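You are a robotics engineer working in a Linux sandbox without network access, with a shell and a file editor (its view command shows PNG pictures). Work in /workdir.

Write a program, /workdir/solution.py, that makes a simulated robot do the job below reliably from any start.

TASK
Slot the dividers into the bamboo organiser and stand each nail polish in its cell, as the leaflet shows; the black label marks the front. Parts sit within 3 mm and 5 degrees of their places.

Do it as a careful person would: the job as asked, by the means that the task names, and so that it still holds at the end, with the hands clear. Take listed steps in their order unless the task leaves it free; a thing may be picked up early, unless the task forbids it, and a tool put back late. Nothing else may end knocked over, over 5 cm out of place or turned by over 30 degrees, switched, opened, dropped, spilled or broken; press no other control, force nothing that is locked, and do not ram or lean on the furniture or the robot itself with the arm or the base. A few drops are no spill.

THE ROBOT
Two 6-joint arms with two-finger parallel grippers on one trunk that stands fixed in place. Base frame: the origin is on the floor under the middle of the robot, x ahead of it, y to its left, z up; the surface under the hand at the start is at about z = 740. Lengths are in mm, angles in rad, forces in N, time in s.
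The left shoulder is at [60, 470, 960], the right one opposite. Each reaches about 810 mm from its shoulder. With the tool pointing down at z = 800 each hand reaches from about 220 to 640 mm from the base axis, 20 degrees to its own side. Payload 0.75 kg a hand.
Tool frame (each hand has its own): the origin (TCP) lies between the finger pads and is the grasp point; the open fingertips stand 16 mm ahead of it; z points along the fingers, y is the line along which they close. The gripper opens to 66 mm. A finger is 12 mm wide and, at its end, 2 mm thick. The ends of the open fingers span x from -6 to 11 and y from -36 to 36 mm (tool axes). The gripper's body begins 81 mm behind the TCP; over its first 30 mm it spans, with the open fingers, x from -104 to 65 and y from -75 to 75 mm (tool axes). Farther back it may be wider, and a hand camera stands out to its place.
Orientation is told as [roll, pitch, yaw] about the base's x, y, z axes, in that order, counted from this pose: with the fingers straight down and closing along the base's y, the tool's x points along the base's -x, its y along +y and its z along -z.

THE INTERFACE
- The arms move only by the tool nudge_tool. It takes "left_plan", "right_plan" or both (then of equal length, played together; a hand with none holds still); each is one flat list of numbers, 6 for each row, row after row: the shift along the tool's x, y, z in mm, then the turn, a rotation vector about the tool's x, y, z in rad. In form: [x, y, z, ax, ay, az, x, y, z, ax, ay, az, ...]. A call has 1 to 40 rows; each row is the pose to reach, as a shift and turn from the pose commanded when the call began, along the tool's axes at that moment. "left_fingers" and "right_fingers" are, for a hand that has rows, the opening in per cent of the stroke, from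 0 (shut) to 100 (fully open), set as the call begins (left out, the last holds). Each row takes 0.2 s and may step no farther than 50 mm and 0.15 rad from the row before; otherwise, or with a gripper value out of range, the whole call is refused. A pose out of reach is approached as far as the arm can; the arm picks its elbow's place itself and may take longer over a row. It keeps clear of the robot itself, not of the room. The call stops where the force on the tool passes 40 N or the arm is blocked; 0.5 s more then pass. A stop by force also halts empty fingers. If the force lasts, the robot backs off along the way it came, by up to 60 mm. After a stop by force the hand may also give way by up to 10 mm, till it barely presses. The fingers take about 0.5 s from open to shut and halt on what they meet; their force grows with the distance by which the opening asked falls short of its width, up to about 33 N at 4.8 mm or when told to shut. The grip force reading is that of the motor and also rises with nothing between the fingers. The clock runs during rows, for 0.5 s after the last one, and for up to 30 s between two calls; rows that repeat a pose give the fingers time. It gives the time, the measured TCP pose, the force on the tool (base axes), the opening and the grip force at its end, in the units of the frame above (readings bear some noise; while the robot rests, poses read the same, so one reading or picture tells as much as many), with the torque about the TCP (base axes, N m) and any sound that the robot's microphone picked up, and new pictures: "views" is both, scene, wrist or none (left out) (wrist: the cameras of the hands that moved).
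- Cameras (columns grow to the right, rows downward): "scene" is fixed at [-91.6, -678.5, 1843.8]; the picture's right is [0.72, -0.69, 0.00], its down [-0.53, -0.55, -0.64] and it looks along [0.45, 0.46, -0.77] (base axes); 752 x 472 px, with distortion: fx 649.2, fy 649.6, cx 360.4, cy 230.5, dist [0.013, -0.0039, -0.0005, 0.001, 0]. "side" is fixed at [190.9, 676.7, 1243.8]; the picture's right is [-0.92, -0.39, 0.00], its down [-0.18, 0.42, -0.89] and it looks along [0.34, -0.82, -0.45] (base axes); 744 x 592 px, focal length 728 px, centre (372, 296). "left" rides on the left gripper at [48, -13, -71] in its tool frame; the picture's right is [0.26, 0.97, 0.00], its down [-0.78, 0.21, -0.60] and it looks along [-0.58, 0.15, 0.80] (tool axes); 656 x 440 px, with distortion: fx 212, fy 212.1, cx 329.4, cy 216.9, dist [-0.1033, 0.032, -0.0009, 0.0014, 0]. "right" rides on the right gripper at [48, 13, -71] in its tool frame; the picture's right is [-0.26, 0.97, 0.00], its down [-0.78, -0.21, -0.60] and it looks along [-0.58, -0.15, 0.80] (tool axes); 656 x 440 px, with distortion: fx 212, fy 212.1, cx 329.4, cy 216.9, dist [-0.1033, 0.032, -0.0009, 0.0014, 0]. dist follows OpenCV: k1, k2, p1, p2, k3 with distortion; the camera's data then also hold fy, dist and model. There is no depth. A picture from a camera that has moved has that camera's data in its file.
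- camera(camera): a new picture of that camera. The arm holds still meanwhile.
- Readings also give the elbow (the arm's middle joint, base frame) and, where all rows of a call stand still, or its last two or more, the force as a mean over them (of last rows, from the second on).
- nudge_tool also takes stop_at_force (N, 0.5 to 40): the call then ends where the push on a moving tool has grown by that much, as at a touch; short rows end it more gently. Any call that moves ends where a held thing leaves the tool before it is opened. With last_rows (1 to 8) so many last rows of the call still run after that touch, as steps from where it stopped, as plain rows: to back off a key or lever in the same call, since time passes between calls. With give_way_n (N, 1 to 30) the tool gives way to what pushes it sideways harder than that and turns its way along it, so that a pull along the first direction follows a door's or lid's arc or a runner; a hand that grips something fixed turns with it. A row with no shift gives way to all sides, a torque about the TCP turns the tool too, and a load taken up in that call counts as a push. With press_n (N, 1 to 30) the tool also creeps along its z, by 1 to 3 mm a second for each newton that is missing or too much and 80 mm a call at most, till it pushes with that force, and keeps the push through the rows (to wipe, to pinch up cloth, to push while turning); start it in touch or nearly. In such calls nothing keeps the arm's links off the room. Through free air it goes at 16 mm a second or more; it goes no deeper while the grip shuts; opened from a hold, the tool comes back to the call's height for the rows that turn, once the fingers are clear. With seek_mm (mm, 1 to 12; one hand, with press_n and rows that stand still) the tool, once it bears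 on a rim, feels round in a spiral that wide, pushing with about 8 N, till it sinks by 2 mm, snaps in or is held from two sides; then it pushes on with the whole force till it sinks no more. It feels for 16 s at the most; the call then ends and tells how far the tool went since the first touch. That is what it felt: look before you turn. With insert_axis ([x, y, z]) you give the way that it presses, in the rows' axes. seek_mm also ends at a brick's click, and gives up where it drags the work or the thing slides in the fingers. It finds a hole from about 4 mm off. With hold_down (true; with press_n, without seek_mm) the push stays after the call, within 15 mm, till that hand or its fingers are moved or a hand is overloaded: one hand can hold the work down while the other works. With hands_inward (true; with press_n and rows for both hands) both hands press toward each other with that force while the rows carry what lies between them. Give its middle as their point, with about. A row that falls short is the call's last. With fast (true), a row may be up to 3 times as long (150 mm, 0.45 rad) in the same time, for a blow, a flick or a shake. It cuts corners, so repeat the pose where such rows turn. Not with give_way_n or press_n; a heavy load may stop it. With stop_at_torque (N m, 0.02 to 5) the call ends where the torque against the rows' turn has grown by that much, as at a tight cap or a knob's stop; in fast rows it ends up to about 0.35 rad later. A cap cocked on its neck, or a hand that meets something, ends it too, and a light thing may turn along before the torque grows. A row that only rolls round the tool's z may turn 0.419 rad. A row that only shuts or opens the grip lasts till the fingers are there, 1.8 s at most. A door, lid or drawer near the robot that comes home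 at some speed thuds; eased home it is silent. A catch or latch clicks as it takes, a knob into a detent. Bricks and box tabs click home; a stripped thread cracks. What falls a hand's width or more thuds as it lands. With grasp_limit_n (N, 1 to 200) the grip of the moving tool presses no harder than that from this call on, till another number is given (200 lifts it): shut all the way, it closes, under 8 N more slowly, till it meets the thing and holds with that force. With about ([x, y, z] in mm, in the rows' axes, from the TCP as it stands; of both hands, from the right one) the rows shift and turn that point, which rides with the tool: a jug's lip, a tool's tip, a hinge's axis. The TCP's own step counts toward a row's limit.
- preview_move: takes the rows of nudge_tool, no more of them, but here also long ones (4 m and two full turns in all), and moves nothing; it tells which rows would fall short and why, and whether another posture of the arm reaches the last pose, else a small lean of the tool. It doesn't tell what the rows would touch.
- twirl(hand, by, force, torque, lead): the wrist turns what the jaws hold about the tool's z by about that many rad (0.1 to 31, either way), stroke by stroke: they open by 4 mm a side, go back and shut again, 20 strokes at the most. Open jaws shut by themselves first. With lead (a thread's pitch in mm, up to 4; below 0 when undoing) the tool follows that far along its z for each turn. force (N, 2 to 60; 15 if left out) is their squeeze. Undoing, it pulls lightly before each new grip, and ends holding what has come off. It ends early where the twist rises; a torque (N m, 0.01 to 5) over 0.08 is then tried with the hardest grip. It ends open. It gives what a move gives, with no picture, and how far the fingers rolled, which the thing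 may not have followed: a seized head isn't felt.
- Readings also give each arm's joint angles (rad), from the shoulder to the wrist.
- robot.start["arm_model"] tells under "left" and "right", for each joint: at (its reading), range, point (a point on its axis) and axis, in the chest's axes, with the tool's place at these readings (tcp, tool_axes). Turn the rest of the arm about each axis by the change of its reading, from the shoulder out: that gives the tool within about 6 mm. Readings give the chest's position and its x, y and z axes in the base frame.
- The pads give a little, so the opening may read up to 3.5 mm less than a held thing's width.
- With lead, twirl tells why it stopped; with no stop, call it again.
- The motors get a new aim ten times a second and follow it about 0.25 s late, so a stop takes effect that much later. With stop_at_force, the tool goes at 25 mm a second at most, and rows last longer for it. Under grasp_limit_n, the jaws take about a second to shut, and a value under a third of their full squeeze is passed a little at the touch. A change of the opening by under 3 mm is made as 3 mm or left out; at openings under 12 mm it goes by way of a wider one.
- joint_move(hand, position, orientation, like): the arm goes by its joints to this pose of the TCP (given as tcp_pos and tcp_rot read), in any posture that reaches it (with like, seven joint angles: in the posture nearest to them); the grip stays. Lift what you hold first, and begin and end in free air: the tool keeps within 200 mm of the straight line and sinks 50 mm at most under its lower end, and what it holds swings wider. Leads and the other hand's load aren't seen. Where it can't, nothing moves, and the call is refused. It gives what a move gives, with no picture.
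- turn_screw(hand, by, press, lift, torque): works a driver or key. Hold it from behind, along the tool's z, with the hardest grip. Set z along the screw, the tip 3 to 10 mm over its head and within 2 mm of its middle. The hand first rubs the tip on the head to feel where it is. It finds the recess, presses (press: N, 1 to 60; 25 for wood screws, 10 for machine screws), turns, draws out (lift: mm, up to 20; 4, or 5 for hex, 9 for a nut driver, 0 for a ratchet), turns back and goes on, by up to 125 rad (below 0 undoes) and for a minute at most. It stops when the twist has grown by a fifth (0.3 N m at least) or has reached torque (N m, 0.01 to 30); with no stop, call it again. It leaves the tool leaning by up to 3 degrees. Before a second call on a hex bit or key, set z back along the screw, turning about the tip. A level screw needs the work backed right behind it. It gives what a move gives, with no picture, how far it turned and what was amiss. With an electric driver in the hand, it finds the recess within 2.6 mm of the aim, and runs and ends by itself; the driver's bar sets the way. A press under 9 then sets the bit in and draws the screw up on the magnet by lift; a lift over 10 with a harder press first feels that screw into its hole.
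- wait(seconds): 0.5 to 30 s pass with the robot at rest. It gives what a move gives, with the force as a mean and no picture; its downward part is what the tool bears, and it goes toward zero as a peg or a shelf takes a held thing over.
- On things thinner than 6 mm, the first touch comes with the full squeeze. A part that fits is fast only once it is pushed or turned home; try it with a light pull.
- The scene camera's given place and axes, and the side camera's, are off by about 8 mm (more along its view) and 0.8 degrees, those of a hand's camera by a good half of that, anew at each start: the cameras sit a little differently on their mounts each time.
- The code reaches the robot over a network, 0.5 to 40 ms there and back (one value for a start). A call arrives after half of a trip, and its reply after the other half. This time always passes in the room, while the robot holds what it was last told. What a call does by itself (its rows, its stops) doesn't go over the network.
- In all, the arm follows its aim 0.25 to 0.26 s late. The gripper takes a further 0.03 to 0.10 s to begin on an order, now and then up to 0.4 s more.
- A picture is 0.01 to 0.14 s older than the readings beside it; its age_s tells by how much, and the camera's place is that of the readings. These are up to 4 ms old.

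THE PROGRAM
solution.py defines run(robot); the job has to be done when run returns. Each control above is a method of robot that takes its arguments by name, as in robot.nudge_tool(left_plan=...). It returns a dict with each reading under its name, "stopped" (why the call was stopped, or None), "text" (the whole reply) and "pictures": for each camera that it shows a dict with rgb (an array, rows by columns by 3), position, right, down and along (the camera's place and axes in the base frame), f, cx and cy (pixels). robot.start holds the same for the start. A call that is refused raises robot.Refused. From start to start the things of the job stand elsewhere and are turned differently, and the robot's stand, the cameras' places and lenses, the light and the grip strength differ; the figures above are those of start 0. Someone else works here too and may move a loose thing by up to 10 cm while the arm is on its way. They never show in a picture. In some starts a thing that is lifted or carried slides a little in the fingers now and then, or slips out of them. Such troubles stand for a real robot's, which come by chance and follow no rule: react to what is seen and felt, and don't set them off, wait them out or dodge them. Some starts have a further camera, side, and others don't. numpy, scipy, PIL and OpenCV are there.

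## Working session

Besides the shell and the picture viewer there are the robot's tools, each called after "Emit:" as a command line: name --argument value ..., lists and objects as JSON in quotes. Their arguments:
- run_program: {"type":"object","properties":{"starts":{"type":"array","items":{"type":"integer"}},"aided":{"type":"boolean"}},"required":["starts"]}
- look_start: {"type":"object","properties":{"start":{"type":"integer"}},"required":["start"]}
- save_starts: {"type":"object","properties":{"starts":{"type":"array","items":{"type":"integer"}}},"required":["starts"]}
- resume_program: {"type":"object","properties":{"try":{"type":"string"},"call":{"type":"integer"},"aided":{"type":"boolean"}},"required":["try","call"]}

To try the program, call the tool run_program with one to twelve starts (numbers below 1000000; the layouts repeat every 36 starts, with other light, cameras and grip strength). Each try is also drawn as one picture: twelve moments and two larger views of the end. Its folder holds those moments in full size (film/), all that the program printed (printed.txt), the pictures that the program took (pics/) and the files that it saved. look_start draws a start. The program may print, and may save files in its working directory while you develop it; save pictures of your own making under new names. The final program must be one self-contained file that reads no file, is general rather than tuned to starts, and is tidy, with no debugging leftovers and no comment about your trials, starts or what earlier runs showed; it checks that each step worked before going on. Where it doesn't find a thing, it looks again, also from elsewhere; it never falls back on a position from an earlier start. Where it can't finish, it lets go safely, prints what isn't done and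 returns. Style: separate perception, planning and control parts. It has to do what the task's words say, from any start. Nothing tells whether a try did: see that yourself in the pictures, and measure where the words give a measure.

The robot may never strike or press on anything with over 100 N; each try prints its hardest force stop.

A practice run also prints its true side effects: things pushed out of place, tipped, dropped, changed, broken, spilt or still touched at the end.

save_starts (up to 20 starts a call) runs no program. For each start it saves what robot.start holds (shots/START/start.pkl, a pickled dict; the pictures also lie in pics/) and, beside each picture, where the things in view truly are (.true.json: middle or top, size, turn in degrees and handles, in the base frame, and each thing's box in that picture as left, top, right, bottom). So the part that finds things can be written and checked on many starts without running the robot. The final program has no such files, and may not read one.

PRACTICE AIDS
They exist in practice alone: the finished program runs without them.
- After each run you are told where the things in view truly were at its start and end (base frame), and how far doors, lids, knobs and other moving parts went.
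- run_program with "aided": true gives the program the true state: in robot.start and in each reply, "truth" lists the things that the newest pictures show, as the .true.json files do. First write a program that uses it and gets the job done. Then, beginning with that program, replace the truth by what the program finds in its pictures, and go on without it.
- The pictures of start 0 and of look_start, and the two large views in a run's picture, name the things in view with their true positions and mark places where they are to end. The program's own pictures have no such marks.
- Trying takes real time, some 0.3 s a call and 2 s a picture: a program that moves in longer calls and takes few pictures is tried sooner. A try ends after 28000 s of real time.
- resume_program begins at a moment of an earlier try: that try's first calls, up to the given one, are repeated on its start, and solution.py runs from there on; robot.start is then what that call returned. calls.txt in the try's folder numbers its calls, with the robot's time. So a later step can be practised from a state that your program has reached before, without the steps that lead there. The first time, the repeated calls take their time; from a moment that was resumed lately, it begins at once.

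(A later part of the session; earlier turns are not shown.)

View /workdir/tmp/m0.png

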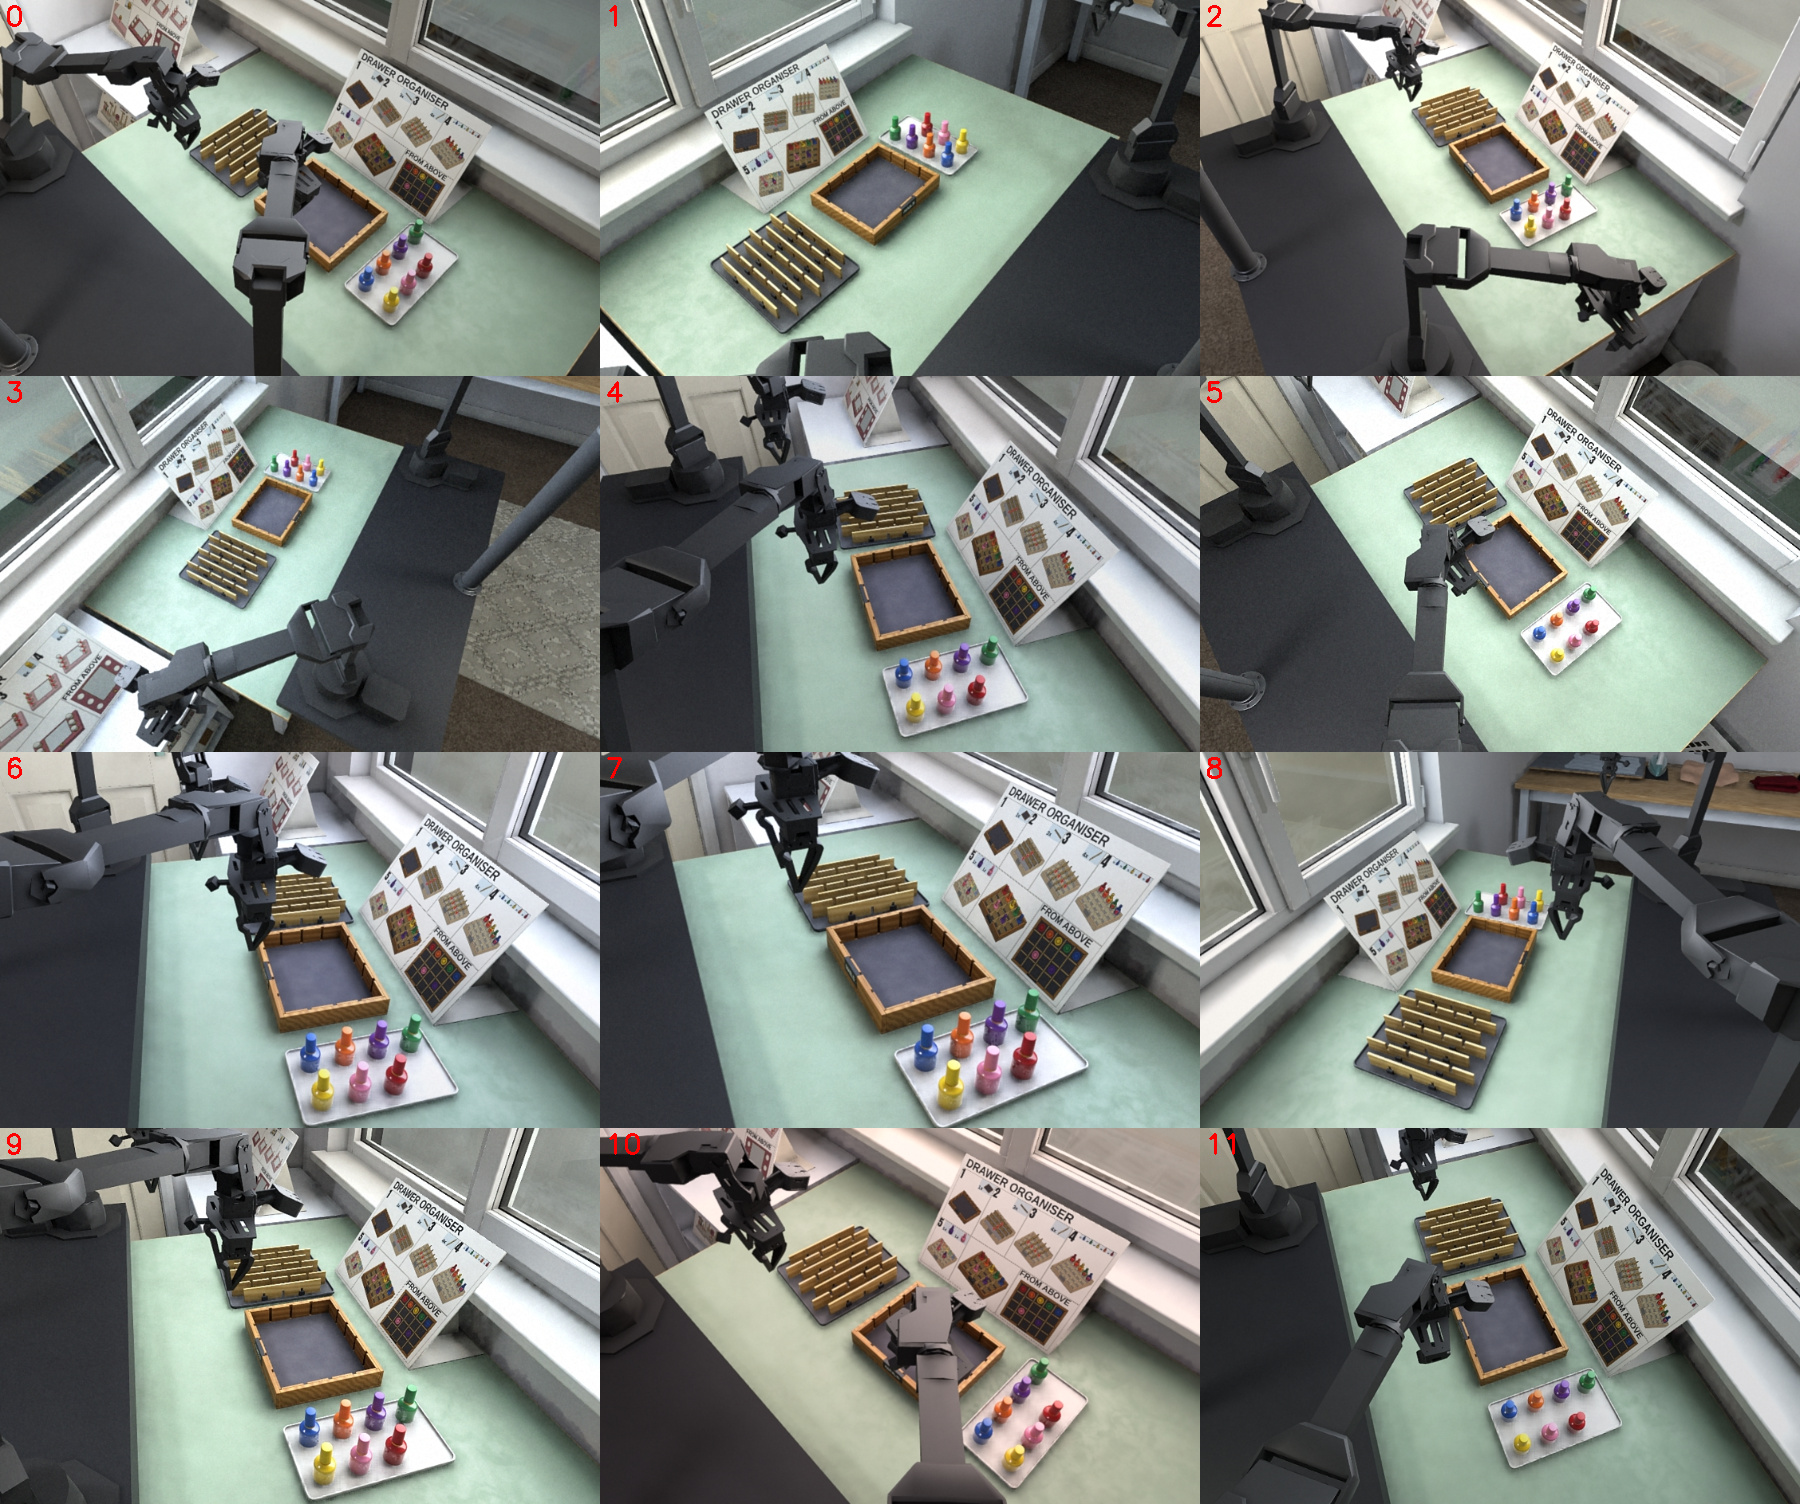

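View /workdir/tmp/m1.png

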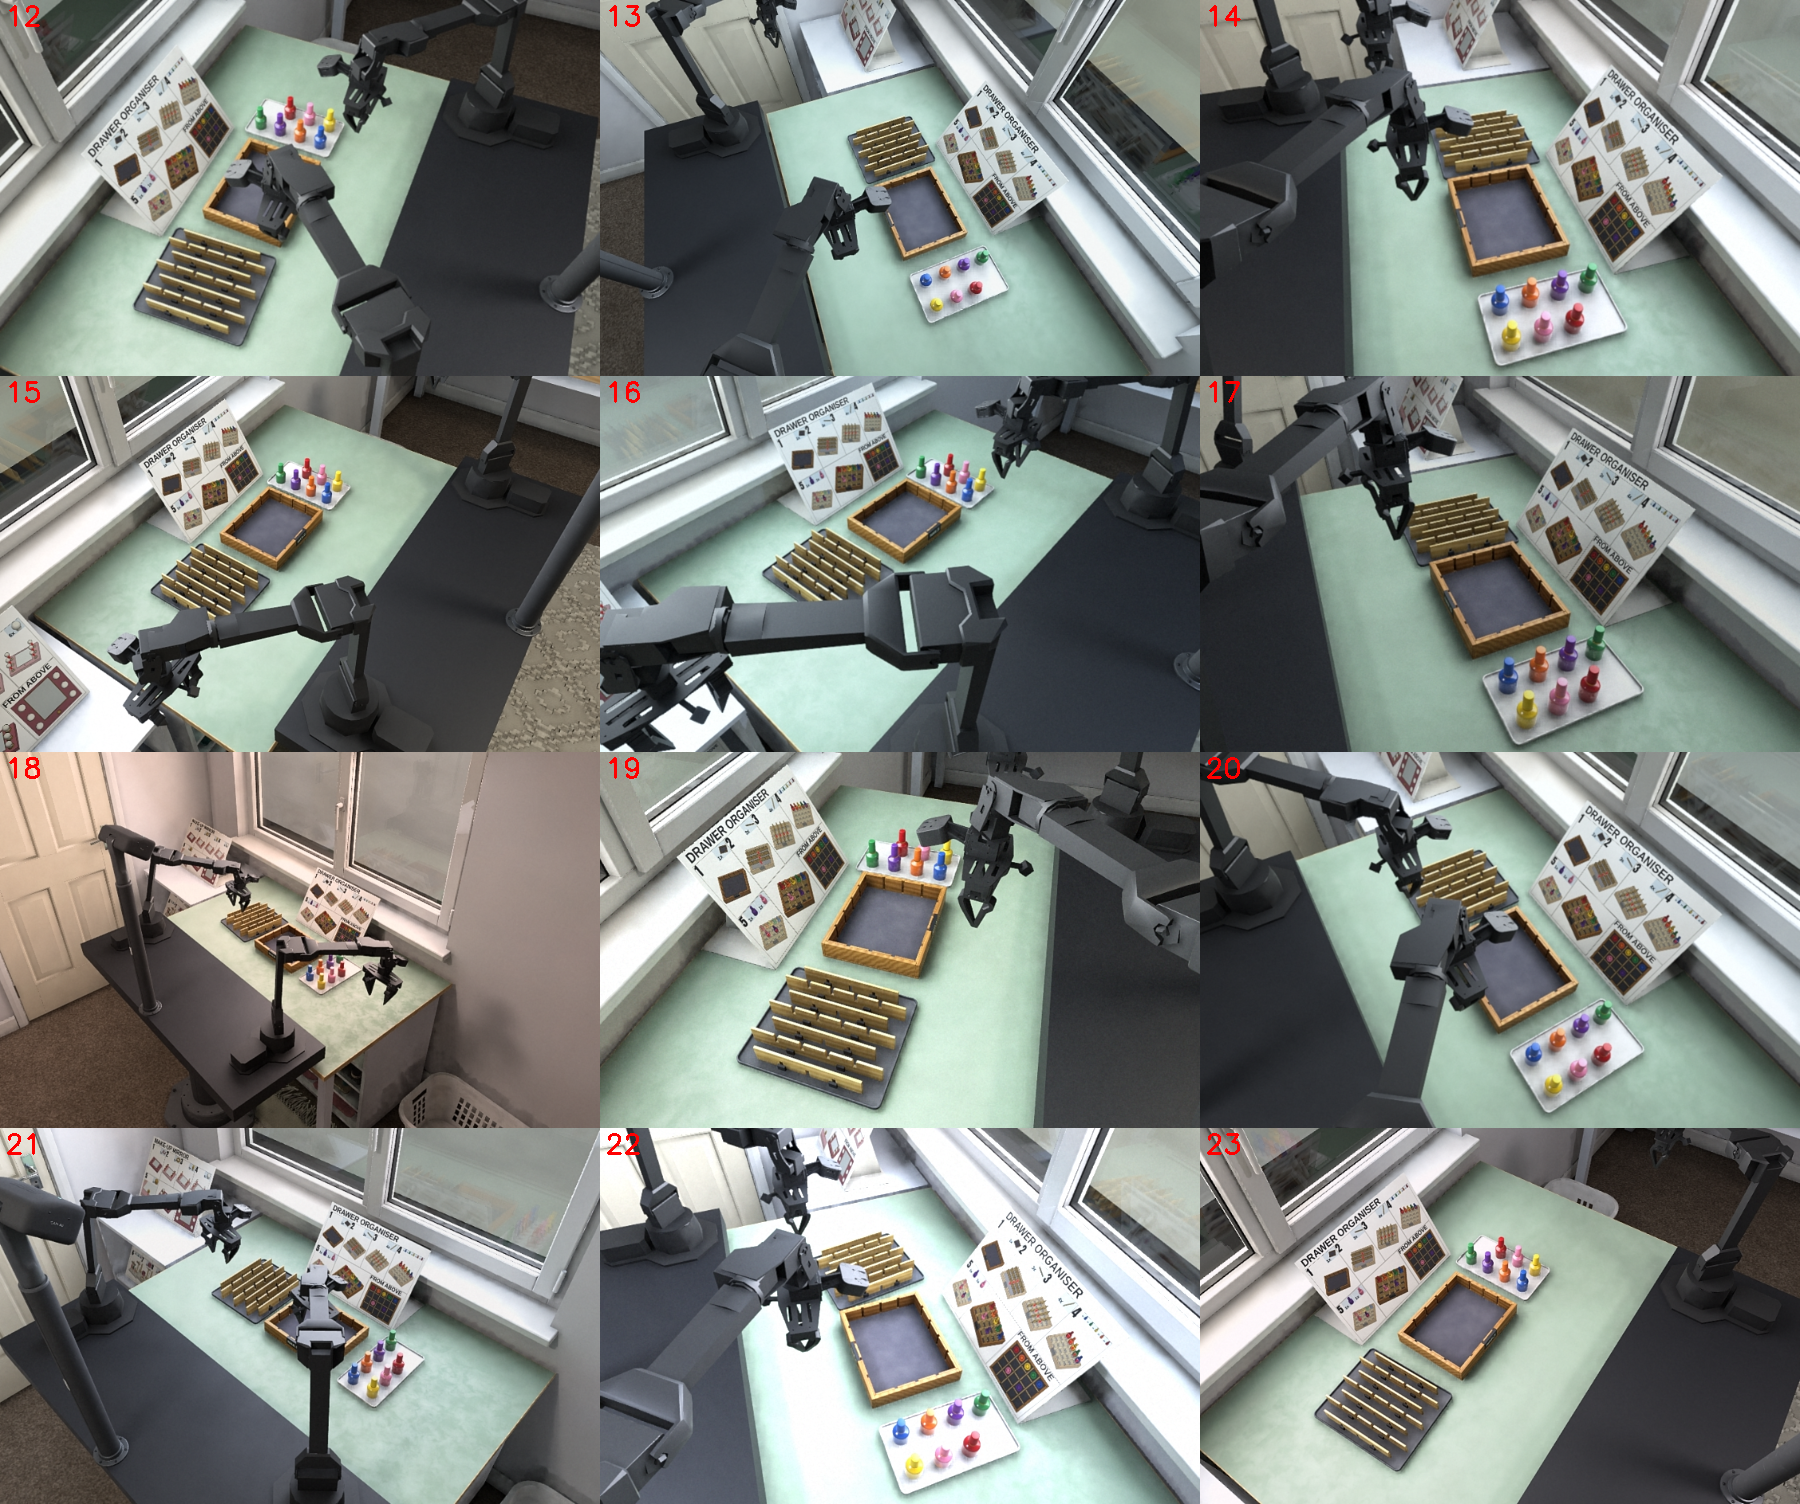

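```bash
cd /workdir; cat > tmp/z.py <<'EOF'
import pickle, cv2, numpy as np
for s in range(36):
    d=pickle.load(open(f'shots/{s}/start.pkl','rb'))
    p=d['pictures']['side']; q=d['pictures']['scene']; w=d['pictures']['left']
    print(s,p['position'],p['f'],p['rgb'].shape,'|',q['f'],'|',w['f'],w['cx'],w['cy'],w['dist'])
d=pickle.load(open('shots/0/start.pkl','rb'))
im=d['pictures']['side']['rgb'][:,:,::-1]
cv2.imwrite('tmp/a.png',cv2.resize(im[60:580,20:540],None,fx=2.5,fy=2.5,interpolation=cv2.INTER_CUBIC))
EOF
python3 tmp/z.py
```

```text
0 [ 190.9  676.7 1243.8] 728.2 (592, 744, 3) | 649.2 | 212.0 329.4 216.9 [-0.1033  0.032  -0.0009  0.0014  0.    ]
1 [ -544.9 -1105.3  1175.2] 813.3 (592, 744, 3) | 649.2 | 212.0 329.4 216.9 [-0.1033  0.032  -0.0009  0.0014  0.    ]
2 [ 138.8  805.5 1268.6] 712.1 (592, 744, 3) | 614.0 | 212.0 329.4 216.9 [-0.1033  0.032  -0.0009  0.0014  0.    ]
3 [-173.  -941.5 1219.6] 742.2 (592, 744, 3) | 416.4 | 212.0 329.4 216.9 [-0.1033  0.032  -0.0009  0.0014  0.    ]
4 [ 250.6  801.4 1261.8] 727.4 (592, 744, 3) | 495.2 | 212.0 329.4 216.9 [-0.1033  0.032  -0.0009  0.0014  0.    ]
5 [ 100.8 -777.9 1241.4] 813.3 (592, 744, 3) | 451.0 | 212.0 329.4 216.9 [-0.1033  0.032  -0.0009  0.0014  0.    ]
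6 [ 130.7  790.  1120.7] 725.2 (592, 744, 3) | 536.4 | 212.0 329.4 216.9 [-0.1033  0.032  -0.0009  0.0014  0.    ]
7 [-126.7 1016.  1270.2] 813.3 (592, 744, 3) | 623.4 | 212.0 329.4 216.9 [-0.1033  0.032  -0.0009  0.0014  0.    ]
8 [-107.  -916.3 1348.7] 760.0 (592, 744, 3) | 455.7 | 212.0 329.4 216.9 [-0.1033  0.032  -0.0009  0.0014  0.    ]
9 [  77.9  662.4 1187.8] 783.8 (592, 744, 3) | 541.6 | 212.0 329.4 216.9 [-0.1033  0.032  -0.0009  0.0014  0.    ]
10 [ 159.4  829.4 1098.7] 758.5 (592, 744, 3) | 547.4 | 212.0 329.4 216.9 [-0.1033  0.032  -0.0009  0.0014  0.    ]
11 [ 297.9  912.6 1057.8] 813.3 (592, 744, 3) | 492.6 | 212.0 329.4 216.9 [-0.1033  0.032  -0.0009  0.0014  0.    ]
12 [  -34.9 -1021.9  1371. ] 813.3 (592, 744, 3) | 649.2 | 212.0 329.4 216.9 [-0.1033  0.032  -0.0009  0.0014  0.    ]
13 [ 178.7 -774.  1094.3] 813.3 (592, 744, 3) | 389.7 | 212.0 329.4 216.9 [-0.1033  0.032  -0.0009  0.0014  0.    ]
14 [ 284.8  777.3 1282.6] 714.8 (592, 744, 3) | 501.2 | 212.0 329.4 216.9 [-0.1033  0.032  -0.0009  0.0014  0.    ]
15 [  18.9 1101.6 1167.4] 813.3 (592, 744, 3) | 649.2 | 212.0 329.4 216.9 [-0.1033  0.032  -0.0009  0.0014  0.    ]
16 [ 359.7 -814.3 1120.7] 735.2 (592, 744, 3) | 532.5 | 212.0 329.4 216.9 [-0.1033  0.032  -0.0009  0.0014  0.    ]
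17 [ -283.4 -1415.3  1367.4] 813.3 (592, 744, 3) | 543.8 | 212.0 329.4 216.9 [-0.1033  0.032  -0.0009  0.0014  0.    ]
18 [-103.1 -905.  1264.3] 758.2 (592, 744, 3) | 649.2 | 212.0 329.4 216.9 [-0.1033  0.032  -0.0009  0.0014  0.    ]
19 [ 130.8 -745.  1205.7] 813.3 (592, 744, 3) | 541.9 | 212.0 329.4 216.9 [-0.1033  0.032  -0.0009  0.0014  0.    ]
20 [ 241.8  875.2 1105.9] 813.3 (592, 744, 3) | 498.1 | 212.0 329.4 216.9 [-0.1033  0.032  -0.0009  0.0014  0.    ]
21 [  55.4  695.9 1255. ] 813.3 (592, 744, 3) | 649.2 | 212.0 329.4 216.9 [-0.1033  0.032  -0.0009  0.0014  0.    ]
22 [-285.1 -828.8 1401.7] 813.3 (592, 744, 3) | 485.2 | 212.0 329.4 216.9 [-0.1033  0.032  -0.0009  0.0014  0.    ]
23 [ -811.4 -1269.5  1536.3] 813.3 (592, 744, 3) | 599.2 | 212.0 329.4 216.9 [-0.1033  0.032  -0.0009  0.0014  0.    ]
24 [ 145.8 -735.3 1090.2] 813.3 (592, 744, 3) | 486.3 | 212.0 329.4 216.9 [-0.1033  0.032  -0.0009  0.0014  0.    ]
25 [ -673.  -1274.3  1570.1] 813.3 (592, 744, 3) | 649.2 | 212.0 329.4 216.9 [-0.1033  0.032  -0.0009  0.0014  0.    ]
26 [ -72.8  952.1 1230.8] 769.4 (592, 744, 3) | 428.1 | 212.0 329.4 216.9 [-0.1033  0.032  -0.0009  0.0014  0.    ]
27 [-114.9 1050.2 1330.9] 813.3 (592, 744, 3) | 448.0 | 212.0 329.4 216.9 [-0.1033  0.032  -0.0009  0.0014  0.    ]
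28 [ 130.2  756.5 1256.7] 704.9 (592, 744, 3) | 425.1 | 212.0 329.4 216.9 [-0.1033  0.032  -0.0009  0.0014  0.    ]
29 [ 107.   782.  1067.3] 712.3 (592, 744, 3) | 649.2 | 212.0 329.4 216.9 [-0.1033  0.032  -0.0009  0.0014  0.    ]
30 [  50.8 -979.4 1311. ] 813.3 (592, 744, 3) | 442.2 | 212.0 329.4 216.9 [-0.1033  0.032  -0.0009  0.0014  0.    ]
31 [ 276.5  702.  1279.3] 714.7 (592, 744, 3) | 523.7 | 212.0 329.4 216.9 [-0.1033  0.032  -0.0009  0.0014  0.    ]
32 [ 173.9  823.9 1125.9] 757.3 (592, 744, 3) | 649.2 | 212.0 329.4 216.9 [-0.1033  0.032  -0.0009  0.0014  0.    ]
33 [  43.6  787.6 1166.8] 813.3 (592, 744, 3) | 472.1 | 212.0 329.4 216.9 [-0.1033  0.032  -0.0009  0.0014  0.    ]
34 [ 188.8  816.1 1169.8] 759.7 (592, 744, 3) | 520.2 | 212.0 329.4 216.9 [-0.1033  0.032  -0.0009  0.0014  0.    ]
35 [  89.1 -659.  1129.6] 813.3 (592, 744, 3) | 488.8 | 212.0 329.4 216.9 [-0.1033  0.032  -0.0009  0.0014  0.    ]
```

View /workdir/tmp/a.png

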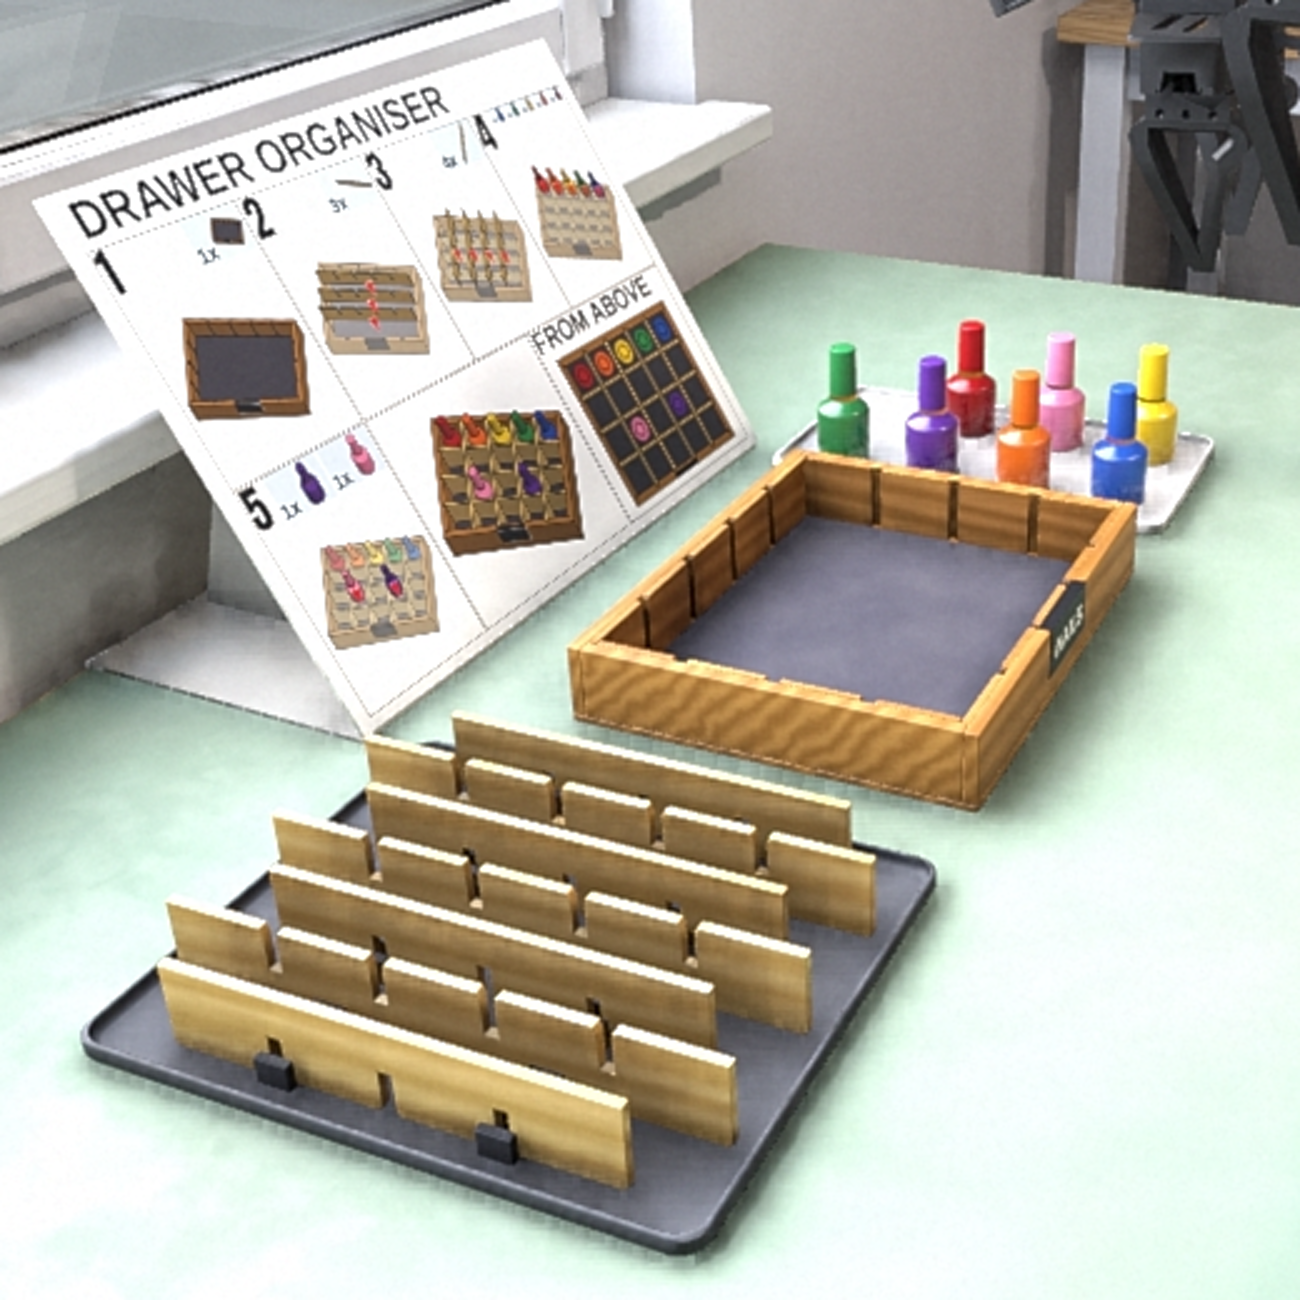

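```bash
cd /workdir; cat > tmp/common.py <<'EOF'
import pickle, cv2, numpy as np, json, glob
def load(s): return pickle.load(open(f'/workdir/shots/{s}/start.pkl','rb'))
def truth(s):
    th={}
    for f in glob.glob(f'/workdir/shots/{s}/pics/*.true.json'):
        for t in json.load(open(f))['things']:
            th[(t['name'],tuple(t['centre']))]=t
    return list(th.values())
def proj(p,X):
    X=np.asarray(X,float)
    R=np.array([p['right'],p['down'],p['along']])
    c=(X-np.array(p['position']))@R.T
    x=c[...,0]/c[...,2]; y=c[...,1]/c[...,2]
    k=p.get('dist',np.zeros(5)); r2=x*x+y*y
    a=1+k[0]*r2+k[1]*r2**2+k[4]*r2**3
    xd=x*a+2*k[2]*x*y+k[3]*(r2+2*x*x); yd=y*a+k[2]*(r2+2*y*y)+2*k[3]*x*y
    return np.stack([p['f']*xd+p['cx'],p.get('fy',p['f'])*yd+p['cy']],-1)
def ortho(p,z,x0,x1,y0,y1,res=1.0):
    xs=np.arange(x1,x0,-res); ys=np.arange(y1,y0,-res)
    X,Y=np.meshgrid(xs,ys,indexing='ij')
    uv=proj(p,np.stack([X,Y,np.full_like(X,z)],-1)).astype(np.float32)
    return cv2.remap(p['rgb'][:,:,::-1],uv[...,0],uv[...,1],cv2.INTER_LINEAR)
EOF
cat > tmp/z.py <<'EOF'
import sys; sys.path.insert(0,'tmp')
from common import *
ims=[]
for s in (2,3,18,23):
    d=load(s)
    im=ortho(d['pictures']['scene'],740,0,1000,-800,900,2)
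    for x in range(0,1001,100):
        cv2.line(im,(0,int((1000-x)/2)),(15,int((1000-x)/2)),(0,0,255),1); cv2.putText(im,str(x),(15,int((1000-x)/2)),0,0.4,(0,0,255),1)
    for y in range(-800,901,100):
        cv2.line(im,(int((900-y)/2),485),(int((900-y)/2),500),(0,0,255),1); cv2.putText(im,str(y),(int((900-y)/2),480),0,0.4,(0,0,255),1)
    ims.append(im)
cv2.imwrite('tmp/a.png',np.vstack([np.hstack(ims[:2]),np.hstack(ims[2:])]))
EOF
python3 tmp/z.py
```

```text
(no output)
```

View /workdir/tmp/a.png

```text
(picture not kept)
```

```bash
cd /workdir; cat > solution.py <<'EOF'
import numpy as np, pickle
from scipy.spatial.transform import Rotation as Rot
R0=np.diag([-1.,1,-1])
def rmat(rpy): return Rot.from_euler('xyz',rpy).as_matrix()@R0
LOG=[]
class Arm:
    def __init__(s,robot,side):
        s.r=robot; s.side=side; s.last=robot.start
        s.p=np.array(robot.start[side+'_tcp_pos'],float); s.R=rmat(robot.start[side+'_tcp_rot'])
    def go(s,p,R,step=30,hold=1,fingers=None,**kw):
        p=np.array(p,float)
        d=s.R.T@(p-s.p); w=Rot.from_matrix(s.R.T@R).as_rotvec()
        n=int(max(1,np.ceil(np.linalg.norm(d)/step),np.ceil(np.linalg.norm(w)/0.12)))
        rows=[np.r_[d,w]*min(1,(i+1)/n) for i in range(n+hold)]
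        a={s.side+'_plan':[float(v) for r in rows for v in r]}
        if fingers is not None: a[s.side+'_fingers']=fingers
        o=s.r.nudge_tool(**a,**kw)
        s.p=p; s.R=R; s.last=o
        pm=np.array(o[s.side+'_tcp_pos']); Rm=rmat(o[s.side+'_tcp_rot'])
        print(s.side,'t',o['time'],'cmd',p.round(1),'err',(pm-p).round(1),'rot',np.degrees(Rot.from_matrix(Rm@R.T).as_rotvec()).round(2),'F',o[s.side+'_ft_force'],'w',o[s.side+'_gripper_width'],o['stopped'])
        LOG.append((s.side,p,R,dict(o)))
        return o
def run(robot):
    print([m for m in dir(robot) if not m.startswith('_')])
    T=robot.start['truth']; print(T if not isinstance(T,list) else T[:2])
    L=Arm(robot,'left'); R=Arm(robot,'right')
    ox,oy=540,-40
    o=L.go([400,280,950],rmat([0,0,0]),views='wrist'); print(o['text']); print({k:v for k,v in o.items() if k not in('text','pictures')})
    L.go([480,280,880],rmat([0,0.2,0]),views='wrist')
    L.go([500,266,830],rmat([0,0,0]),views='wrist',fingers=40)
    L.go([400,350,950],rmat([0,0,0]))
    R.go([400,-100,950],rmat([0,0,0]),views='wrist')
    R.go([450,-100,880],rmat([0,0,0]),views='wrist')
    R.go([450,-100,880],rmat([0,0,1.0]),views='wrist')
    R.go([450,-100,880],rmat([0,0,1.57]),views='wrist')
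    # grasp the front wall
    R.go([434,-90,830],rmat([0,0,1.57]),views='both',fingers=60)
    R.go([434,-90,785],rmat([0,0,1.57]),views='both',step=15)
    R.go([434,-90,785],rmat([0,0,1.57]),fingers=0,hold=4,views='both')
    for x in (420,400,370,340):
        R.go([x,-90,785],rmat([0,0,1.57]),step=10)
    o=R.go([340,-90,785],rmat([0,0,1.57]),fingers=60,hold=3,views='both')
    R.go([340,-90,900],rmat([0,0,1.57]),views='both')
    print(robot.preview_move(right_plan=[0,400,0,0,0,0])['text'])
    pickle.dump(LOG,open('log.pkl','wb'))
EOF
```

```text
(no output)
```

Emit:
run_program --starts '[3]' --aided true

```text
start 3: the program ran to its end; ended at 32 s after 18 calls; force stops 0; side effects: none; picture: runs/003_start3/film.png
truly, at the start (base frame, mm): long divider middle [562.0, 332.0, 765.0], turned -1.0 degrees; long divider middle [561.0, 266.0, 765.0], turned -1.0 degrees; long divider middle [560.0, 200.0, 765.0], turned -1.0 degrees; short divider middle [562.0, 365.0, 765.0], turned -1.0 degrees; short divider middle [561.0, 299.0, 765.0], turned -1.0 degrees; short divider middle [560.0, 233.0, 765.0], turned -1.0 degrees; short divider middle [559.0, 167.0, 765.0], turned -1.0 degrees; nail polish bottle middle [592.0, -337.0, 784.0], turned -90.0 degrees; nail polish bottle middle [528.0, -263.0, 784.0], turned -90.0 degrees; nail polish bottle middle [464.0, -337.0, 784.0], turned -90.0 degrees; nail polish bottle middle [656.0, -263.0, 784.0], turned -90.0 degrees; nail polish bottle middle [464.0, -263.0, 784.0], turned -90.0 degrees; nail polish bottle middle [528.0, -337.0, 784.0], turned -90.0 degrees; nail polish bottle middle [592.0, -263.0, 784.0], turned -90.0 degrees
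truly, at the end (base frame, mm): long divider middle [562.0, 332.0, 765.0], turned -1.0 degrees; long divider middle [561.0, 266.0, 765.0], turned -1.0 degrees; long divider middle [560.0, 200.0, 765.0], turned -1.0 degrees; short divider middle [562.0, 365.0, 765.0], turned -1.0 degrees; short divider middle [561.0, 299.0, 765.0], turned -1.0 degrees; short divider middle [560.0, 233.0, 765.0], turned -1.0 degrees; short divider middle [559.0, 167.0, 765.0], turned -1.0 degrees; nail polish bottle middle [592.0, -337.0, 784.0], turned -90.0 degrees; nail polish bottle middle [528.0, -263.0, 784.0], turned -90.0 degrees; nail polish bottle middle [464.0, -337.0, 784.0], turned -90.0 degrees; nail polish bottle middle [656.0, -263.0, 784.0], turned -90.0 degrees; nail polish bottle middle [464.0, -263.0, 784.0], turned -90.0 degrees; nail polish bottle middle [528.0, -337.0, 784.0], turned -90.0 degrees; nail polish bottle middle [592.0, -263.0, 784.0], turned -90.0 degrees; bamboo organiser middle [460.0, -55.0, 763.0], turned -95.0 degrees; divider tray middle [561.0, 266.0, 749.0], turned -91.0 degrees
.0, 784.0], 'size': [36.0, 36.0, 78.0], 'yaw': -90.0, 'tilt': 0, 'foot_top_z': [745.0, 823.0]}, {'name': 'nail polish bottle', 'centre': [528.0, -337.0, 784.0], 'size': [36.0, 36.0, 78.0], 'yaw': -90.0, 'tilt': 0, 'foot_top_z': [745.0, 823.0]}, {'name': 'nail polish bottle', 'centre': [592.0, -263.0, 784.0], 'size': [36.0, 36.0, 78.0], 'yaw': -90.0, 'tilt': 0, 'foot_top_z': [745.0, 823.0]}, {'name': 'divider tray', 'centre': [561.0, 266.0, 749.0], 'size': [240.0, 280.0, 18.0], 'yaw': -91.0, 'tilt': 0, 'foot_top_z': [740.0, 758.0]}, {'name': 'bamboo organiser', 'centre': [540.0, -40.0, 763.0], 'size': [274.0, 223.0, 46.0], 'yaw': -90.0, 'tilt': 0, 'foot_top_z': [740.0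, 786.0]}]}
left t 5.5 cmd [480. 280. 880.] err [-3.2  3.3 -4.1] rot [ 1.29 -0.06 -0.26] F [-16.8, 6.3, -0.1] w 66.0 None
left t 6.6 cmd [500. 266. 830.] err [ 2.7  3.4 -1.6] rot [ 0.97 -0.4  -0.11] F [4.8, -1.1, 4.2] w 26.1 None
left t 8.6 cmd [400. 350. 950.] err [ 0.4 -0.1 -9.4] rot [ 1.49  0.8  -0.3 ] F [13.4, -6.0, -1.3] w 26.1 None
right t 13.5 cmd [ 400. -100.  950.] err [ 0.5 -3.5 -6.9] rot [-1.38  0.11  0.23] F [-12.7, -14.6, -3.2] w 66.0 None
right t 14.8 cmd [ 450. -100.  880.] err [ 0.2 -3.9 -6.2] rot [-1.6   0.4   0.12] F [-14.3, -12.5, 0.2] w 66.0 None
right t 17.4 cmd [ 450. -100.  880.] err [  0.9  -3.6 -10. ] rot [-1.38  0.07 -0.16] F [0.3, -0.7, 1.0] w 66.0 None
right t 19.1 cmd [ 450. -100.  880.] err [  0.7  -3.9 -10.2] rot [-1.49  0.23 -0.06] F [-3.7, -4.1, -0.1] w 66.0 None
right t 20.2 cmd [434. -90. 830.] err [ 3.9 -3.9 -3. ] rot [-1.09 -0.51 -0.05] F [3.3, 2.2, 3.9] w 39.9 None
right t 21.6 cmd [434. -90. 785.] err [ 4.1 -3.6 -2.5] rot [-1.09 -0.51 -0.05] F [3.4, 3.4, 3.4] w 39.9 None
right t 23.3 cmd [434. -90. 785.] err [ 3.5 -3.6 -2.9] rot [-1.09 -0.52  0.75] F [-0.5, -0.4, 7.3] w 11.9 None
right t 24.5 cmd [420. -90. 785.] err [11.  -5.9 -3.4] rot [-0.8  -1.32  0.24] F [19.7, 15.8, 4.7] w 11.9 None
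right t 25.6 cmd [400. -90. 785.] err [15.3 -8.8 -3.7] rot [-0.82 -1.31 -1.14] F [21.2, 13.2, 5.7] w 11.9 None
right t 27.1 cmd [370. -90. 785.] err [17.3 -9.7 -4.4] rot [-0.99 -1.07 -1.54] F [19.5, 10.5, 5.6] w 11.9 None
right t 28.6 cmd [340. -90. 785.] err [18.  -9.2 -4.4] rot [-0.99 -1.08 -1.25] F [19.0, 10.2, 4.9] w 11.9 None
right t 30.2 cmd [340. -90. 785.] err [ 4.7 -5.6 -7.9] rot [-1.43 -0.28 -0.11] F [5.2, 5.0, 1.4] w 40.3 None
right t 31.7 cmd [340. -90. 900.] err [ -1.4  -7.9 -25.7] rot [-3.21  0.92 -0.08] F [0.2, -2.0, -7.0] w 39.9 None
every row is in reach
```

```bash
cd /workdir; ls runs/003_start3 runs/003_start3/*/; cut -c1-400 runs/003_start3/printed.txt | head -40; cat runs/003_start3/calls.txt | cut -c1-200 | head -5
```

```text
runs/003_start3:
calls.txt
film
film.png
log.pkl
pics
printed.txt
solution.py

runs/003_start3/film/:
00_0s.png
01_6s.png
02_13s.png
03_19s.png
04_20s.png
05_22s.png
06_22s.png
07_23s.png
08_29s.png
09_30s.png
10_32s.png
11_32s.png

runs/003_start3/pics/:
000_left.json
000_left.png
000_right.json
000_right.png
000_scene.json
000_scene.png
000_side.json
000_side.png
001_left.json
001_left.png
002_left.json
002_left.png
004_left.json
004_left.png
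006_right.json
006_right.png
008_right.json
008_right.png
009_right.json
009_right.png
010_right.json
010_right.png
012_right.json
012_right.png
012_scene.json
012_scene.png
013_right.json
013_right.png
013_scene.json
013_scene.png
014_right.json
014_right.png
014_scene.json
014_scene.png
020_right.json
020_right.png
020_scene.json
020_scene.png
021_right.json
021_right.png
021_scene.json
021_scene.png
['Refused', 'start']
[{'name': 'long divider', 'centre': [562.0, 332.0, 765.0], 'size': [257.0, 5.0, 40.0], 'yaw': -1.0, 'tilt': 0, 'foot_top_z': [745.0, 785.0]}, {'name': 'long divider', 'centre': [561.0, 266.0, 765.0], 'size': [257.0, 5.0, 40.0], 'yaw': -1.0, 'tilt': 0, 'foot_top_z': [745.0, 785.0]}]
left t 4.0 cmd [400. 280. 950.] err [-3.   1.9 -4.4] rot [1.2  0.17 0.17] F [-11.1, 5.4, -1.9] w 66.0 None
time: 4.0
left_tcp_pos: [397.0, 281.9, 945.6]
left_tcp_rot: [0.021, 0.003, 0.003]
left_ft_force: [-11.1, 5.4, -1.9]
left_wrist_torque: [-0.05, -0.05, -0.02]
left_gripper_width: 66.0
left_grasp_force: 0.1
left_joint angles: [0.517, 0.159, 0.0, 1.758, -0.016, 1.239, 0.524]
left_elbow: [152.8, 417.0, 1247.0]
right_tcp_pos: [338.8, -705.5, 1071.2]
right_tcp_rot: [0.025, 0.028, 0.0]
right_ft_force: [0.6, 0.0, 1.8]
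right_wrist_torque: [0.03, 0.11, -0.01]
right_gripper_width: 66.0
right_grasp_force: 0.0
right_joint angles: [-0.702, 0.044, 0.0, 1.48, 0.0, 1.655, -0.702]
right_elbow: [116.1, -516.9, 1256.9]
left joints allow a turn about the tool's z of: [3.491, -2.443]
chest position: [-0.0, 0.0, 959.9]
chest axes: [[1.0, 0.0, 0.0], [0.0, 1.0, 0.0], [0.0, 0.0, 1.0]]
{'stopped': None, 'time': 4.0, 'left_tcp_pos': [397.0, 281.9, 945.6], 'left_tcp_rot': [0.021, 0.003, 0.003], 'left_ft_force': [-11.1, 5.4, -1.9], 'left_wrist_torque': [-0.05, -0.05, -0.02], 'left_gripper_width': 66.0, 'left_grasp_force': 0.1, 'left_joint angles': [0.517, 0.159, 0.0, 1.758, -0.016, 1.239, 0.524], 'left_elbow': [152.8, 417.0, 1247.0], 'right_tcp_pos': [338.8, -705.5, 1071.2], 'right
left t 5.5 cmd [480. 280. 880.] err [-3.2  3.3 -4.1] rot [ 1.29 -0.06 -0.26] F [-16.8, 6.3, -0.1] w 66.0 None
left t 6.6 cmd [500. 266. 830.] err [ 2.7  3.4 -1.6] rot [ 0.97 -0.4  -0.11] F [4.8, -1.1, 4.2] w 26.1 None
left t 8.6 cmd [400. 350. 950.] err [ 0.4 -0.1 -9.4] rot [ 1.49  0.8  -0.3 ] F [13.4, -6.0, -1.3] w 26.1 None
right t 13.5 cmd [ 400. -100.  950.] err [ 0.5 -3.5 -6.9] rot [-1.38  0.11  0.23] F [-12.7, -14.6, -3.2] w 66.0 None
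right t 14.8 cmd [ 450. -100.  880.] err [ 0.2 -3.9 -6.2] rot [-1.6   0.4   0.12] F [-14.3, -12.5, 0.2] w 66.0 None
right t 17.4 cmd [ 450. -100.  880.] err [  0.9  -3.6 -10. ] rot [-1.38  0.07 -0.16] F [0.3, -0.7, 1.0] w 66.0 None
right t 19.1 cmd [ 450. -100.  880.] err [  0.7  -3.9 -10.2] rot [-1.49  0.23 -0.06] F [-3.7, -4.1, -0.1] w 66.0 None
right t 20.2 cmd [434. -90. 830.] err [ 3.9 -3.9 -3. ] rot [-1.09 -0.51 -0.05] F [3.3, 2.2, 3.9] w 39.9 None
right t 21.6 cmd [434. -90. 785.] err [ 4.1 -3.6 -2.5] rot [-1.09 -0.51 -0.05] F [3.4, 3.4, 3.4] w 39.9 None
right t 23.3 cmd [434. -90. 785.] err [ 3.5 -3.6 -2.9] rot [-1.09 -0.52  0.75] F [-0.5, -0.4, 7.3] w 11.9 None
right t 24.5 cmd [420. -90. 785.] err [11.  -5.9 -3.4] rot [-0.8  -1.32  0.24] F [19.7, 15.8, 4.7] w 11.9 None
right t 25.6 cmd [400. -90. 785.] err [15.3 -8.8 -3.7] rot [-0.82 -1.31 -1.14] F [21.2, 13.2, 5.7] w 11.9 None
right t 27.1 cmd [370. -90. 785.] err [17.3 -9.7 -4.4] rot [-0.99 -1.07 -1.54] F [19.5, 10.5, 5.6] w 11.9 None
right t 28.6 cmd [340. -90. 785.] err [18.  -9.2 -4.4] rot [-0.99 -1.08 -1.25] F [19.0, 10.2, 4.9] w 11.9 None
right t 30.2 cmd [340. -90. 785.] err [ 4.7 -5.6 -7.9] rot [-1.43 -0.28 -0.11] F [5.2, 5.0, 1.4] w 40.3 None
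right t 31.7 cmd [340. -90. 900.] err [ -1.4  -7.9 -25.7] rot [-3.21  0.92 -0.08] F [0.2, -2.0, -7.0] w 39.9 None
1 4.0 s nudge_tool
2 5.5 s nudge_tool
3 6.6 s nudge_tool
4 8.6 s nudge_tool
5 13.5 s nudge_tool
```

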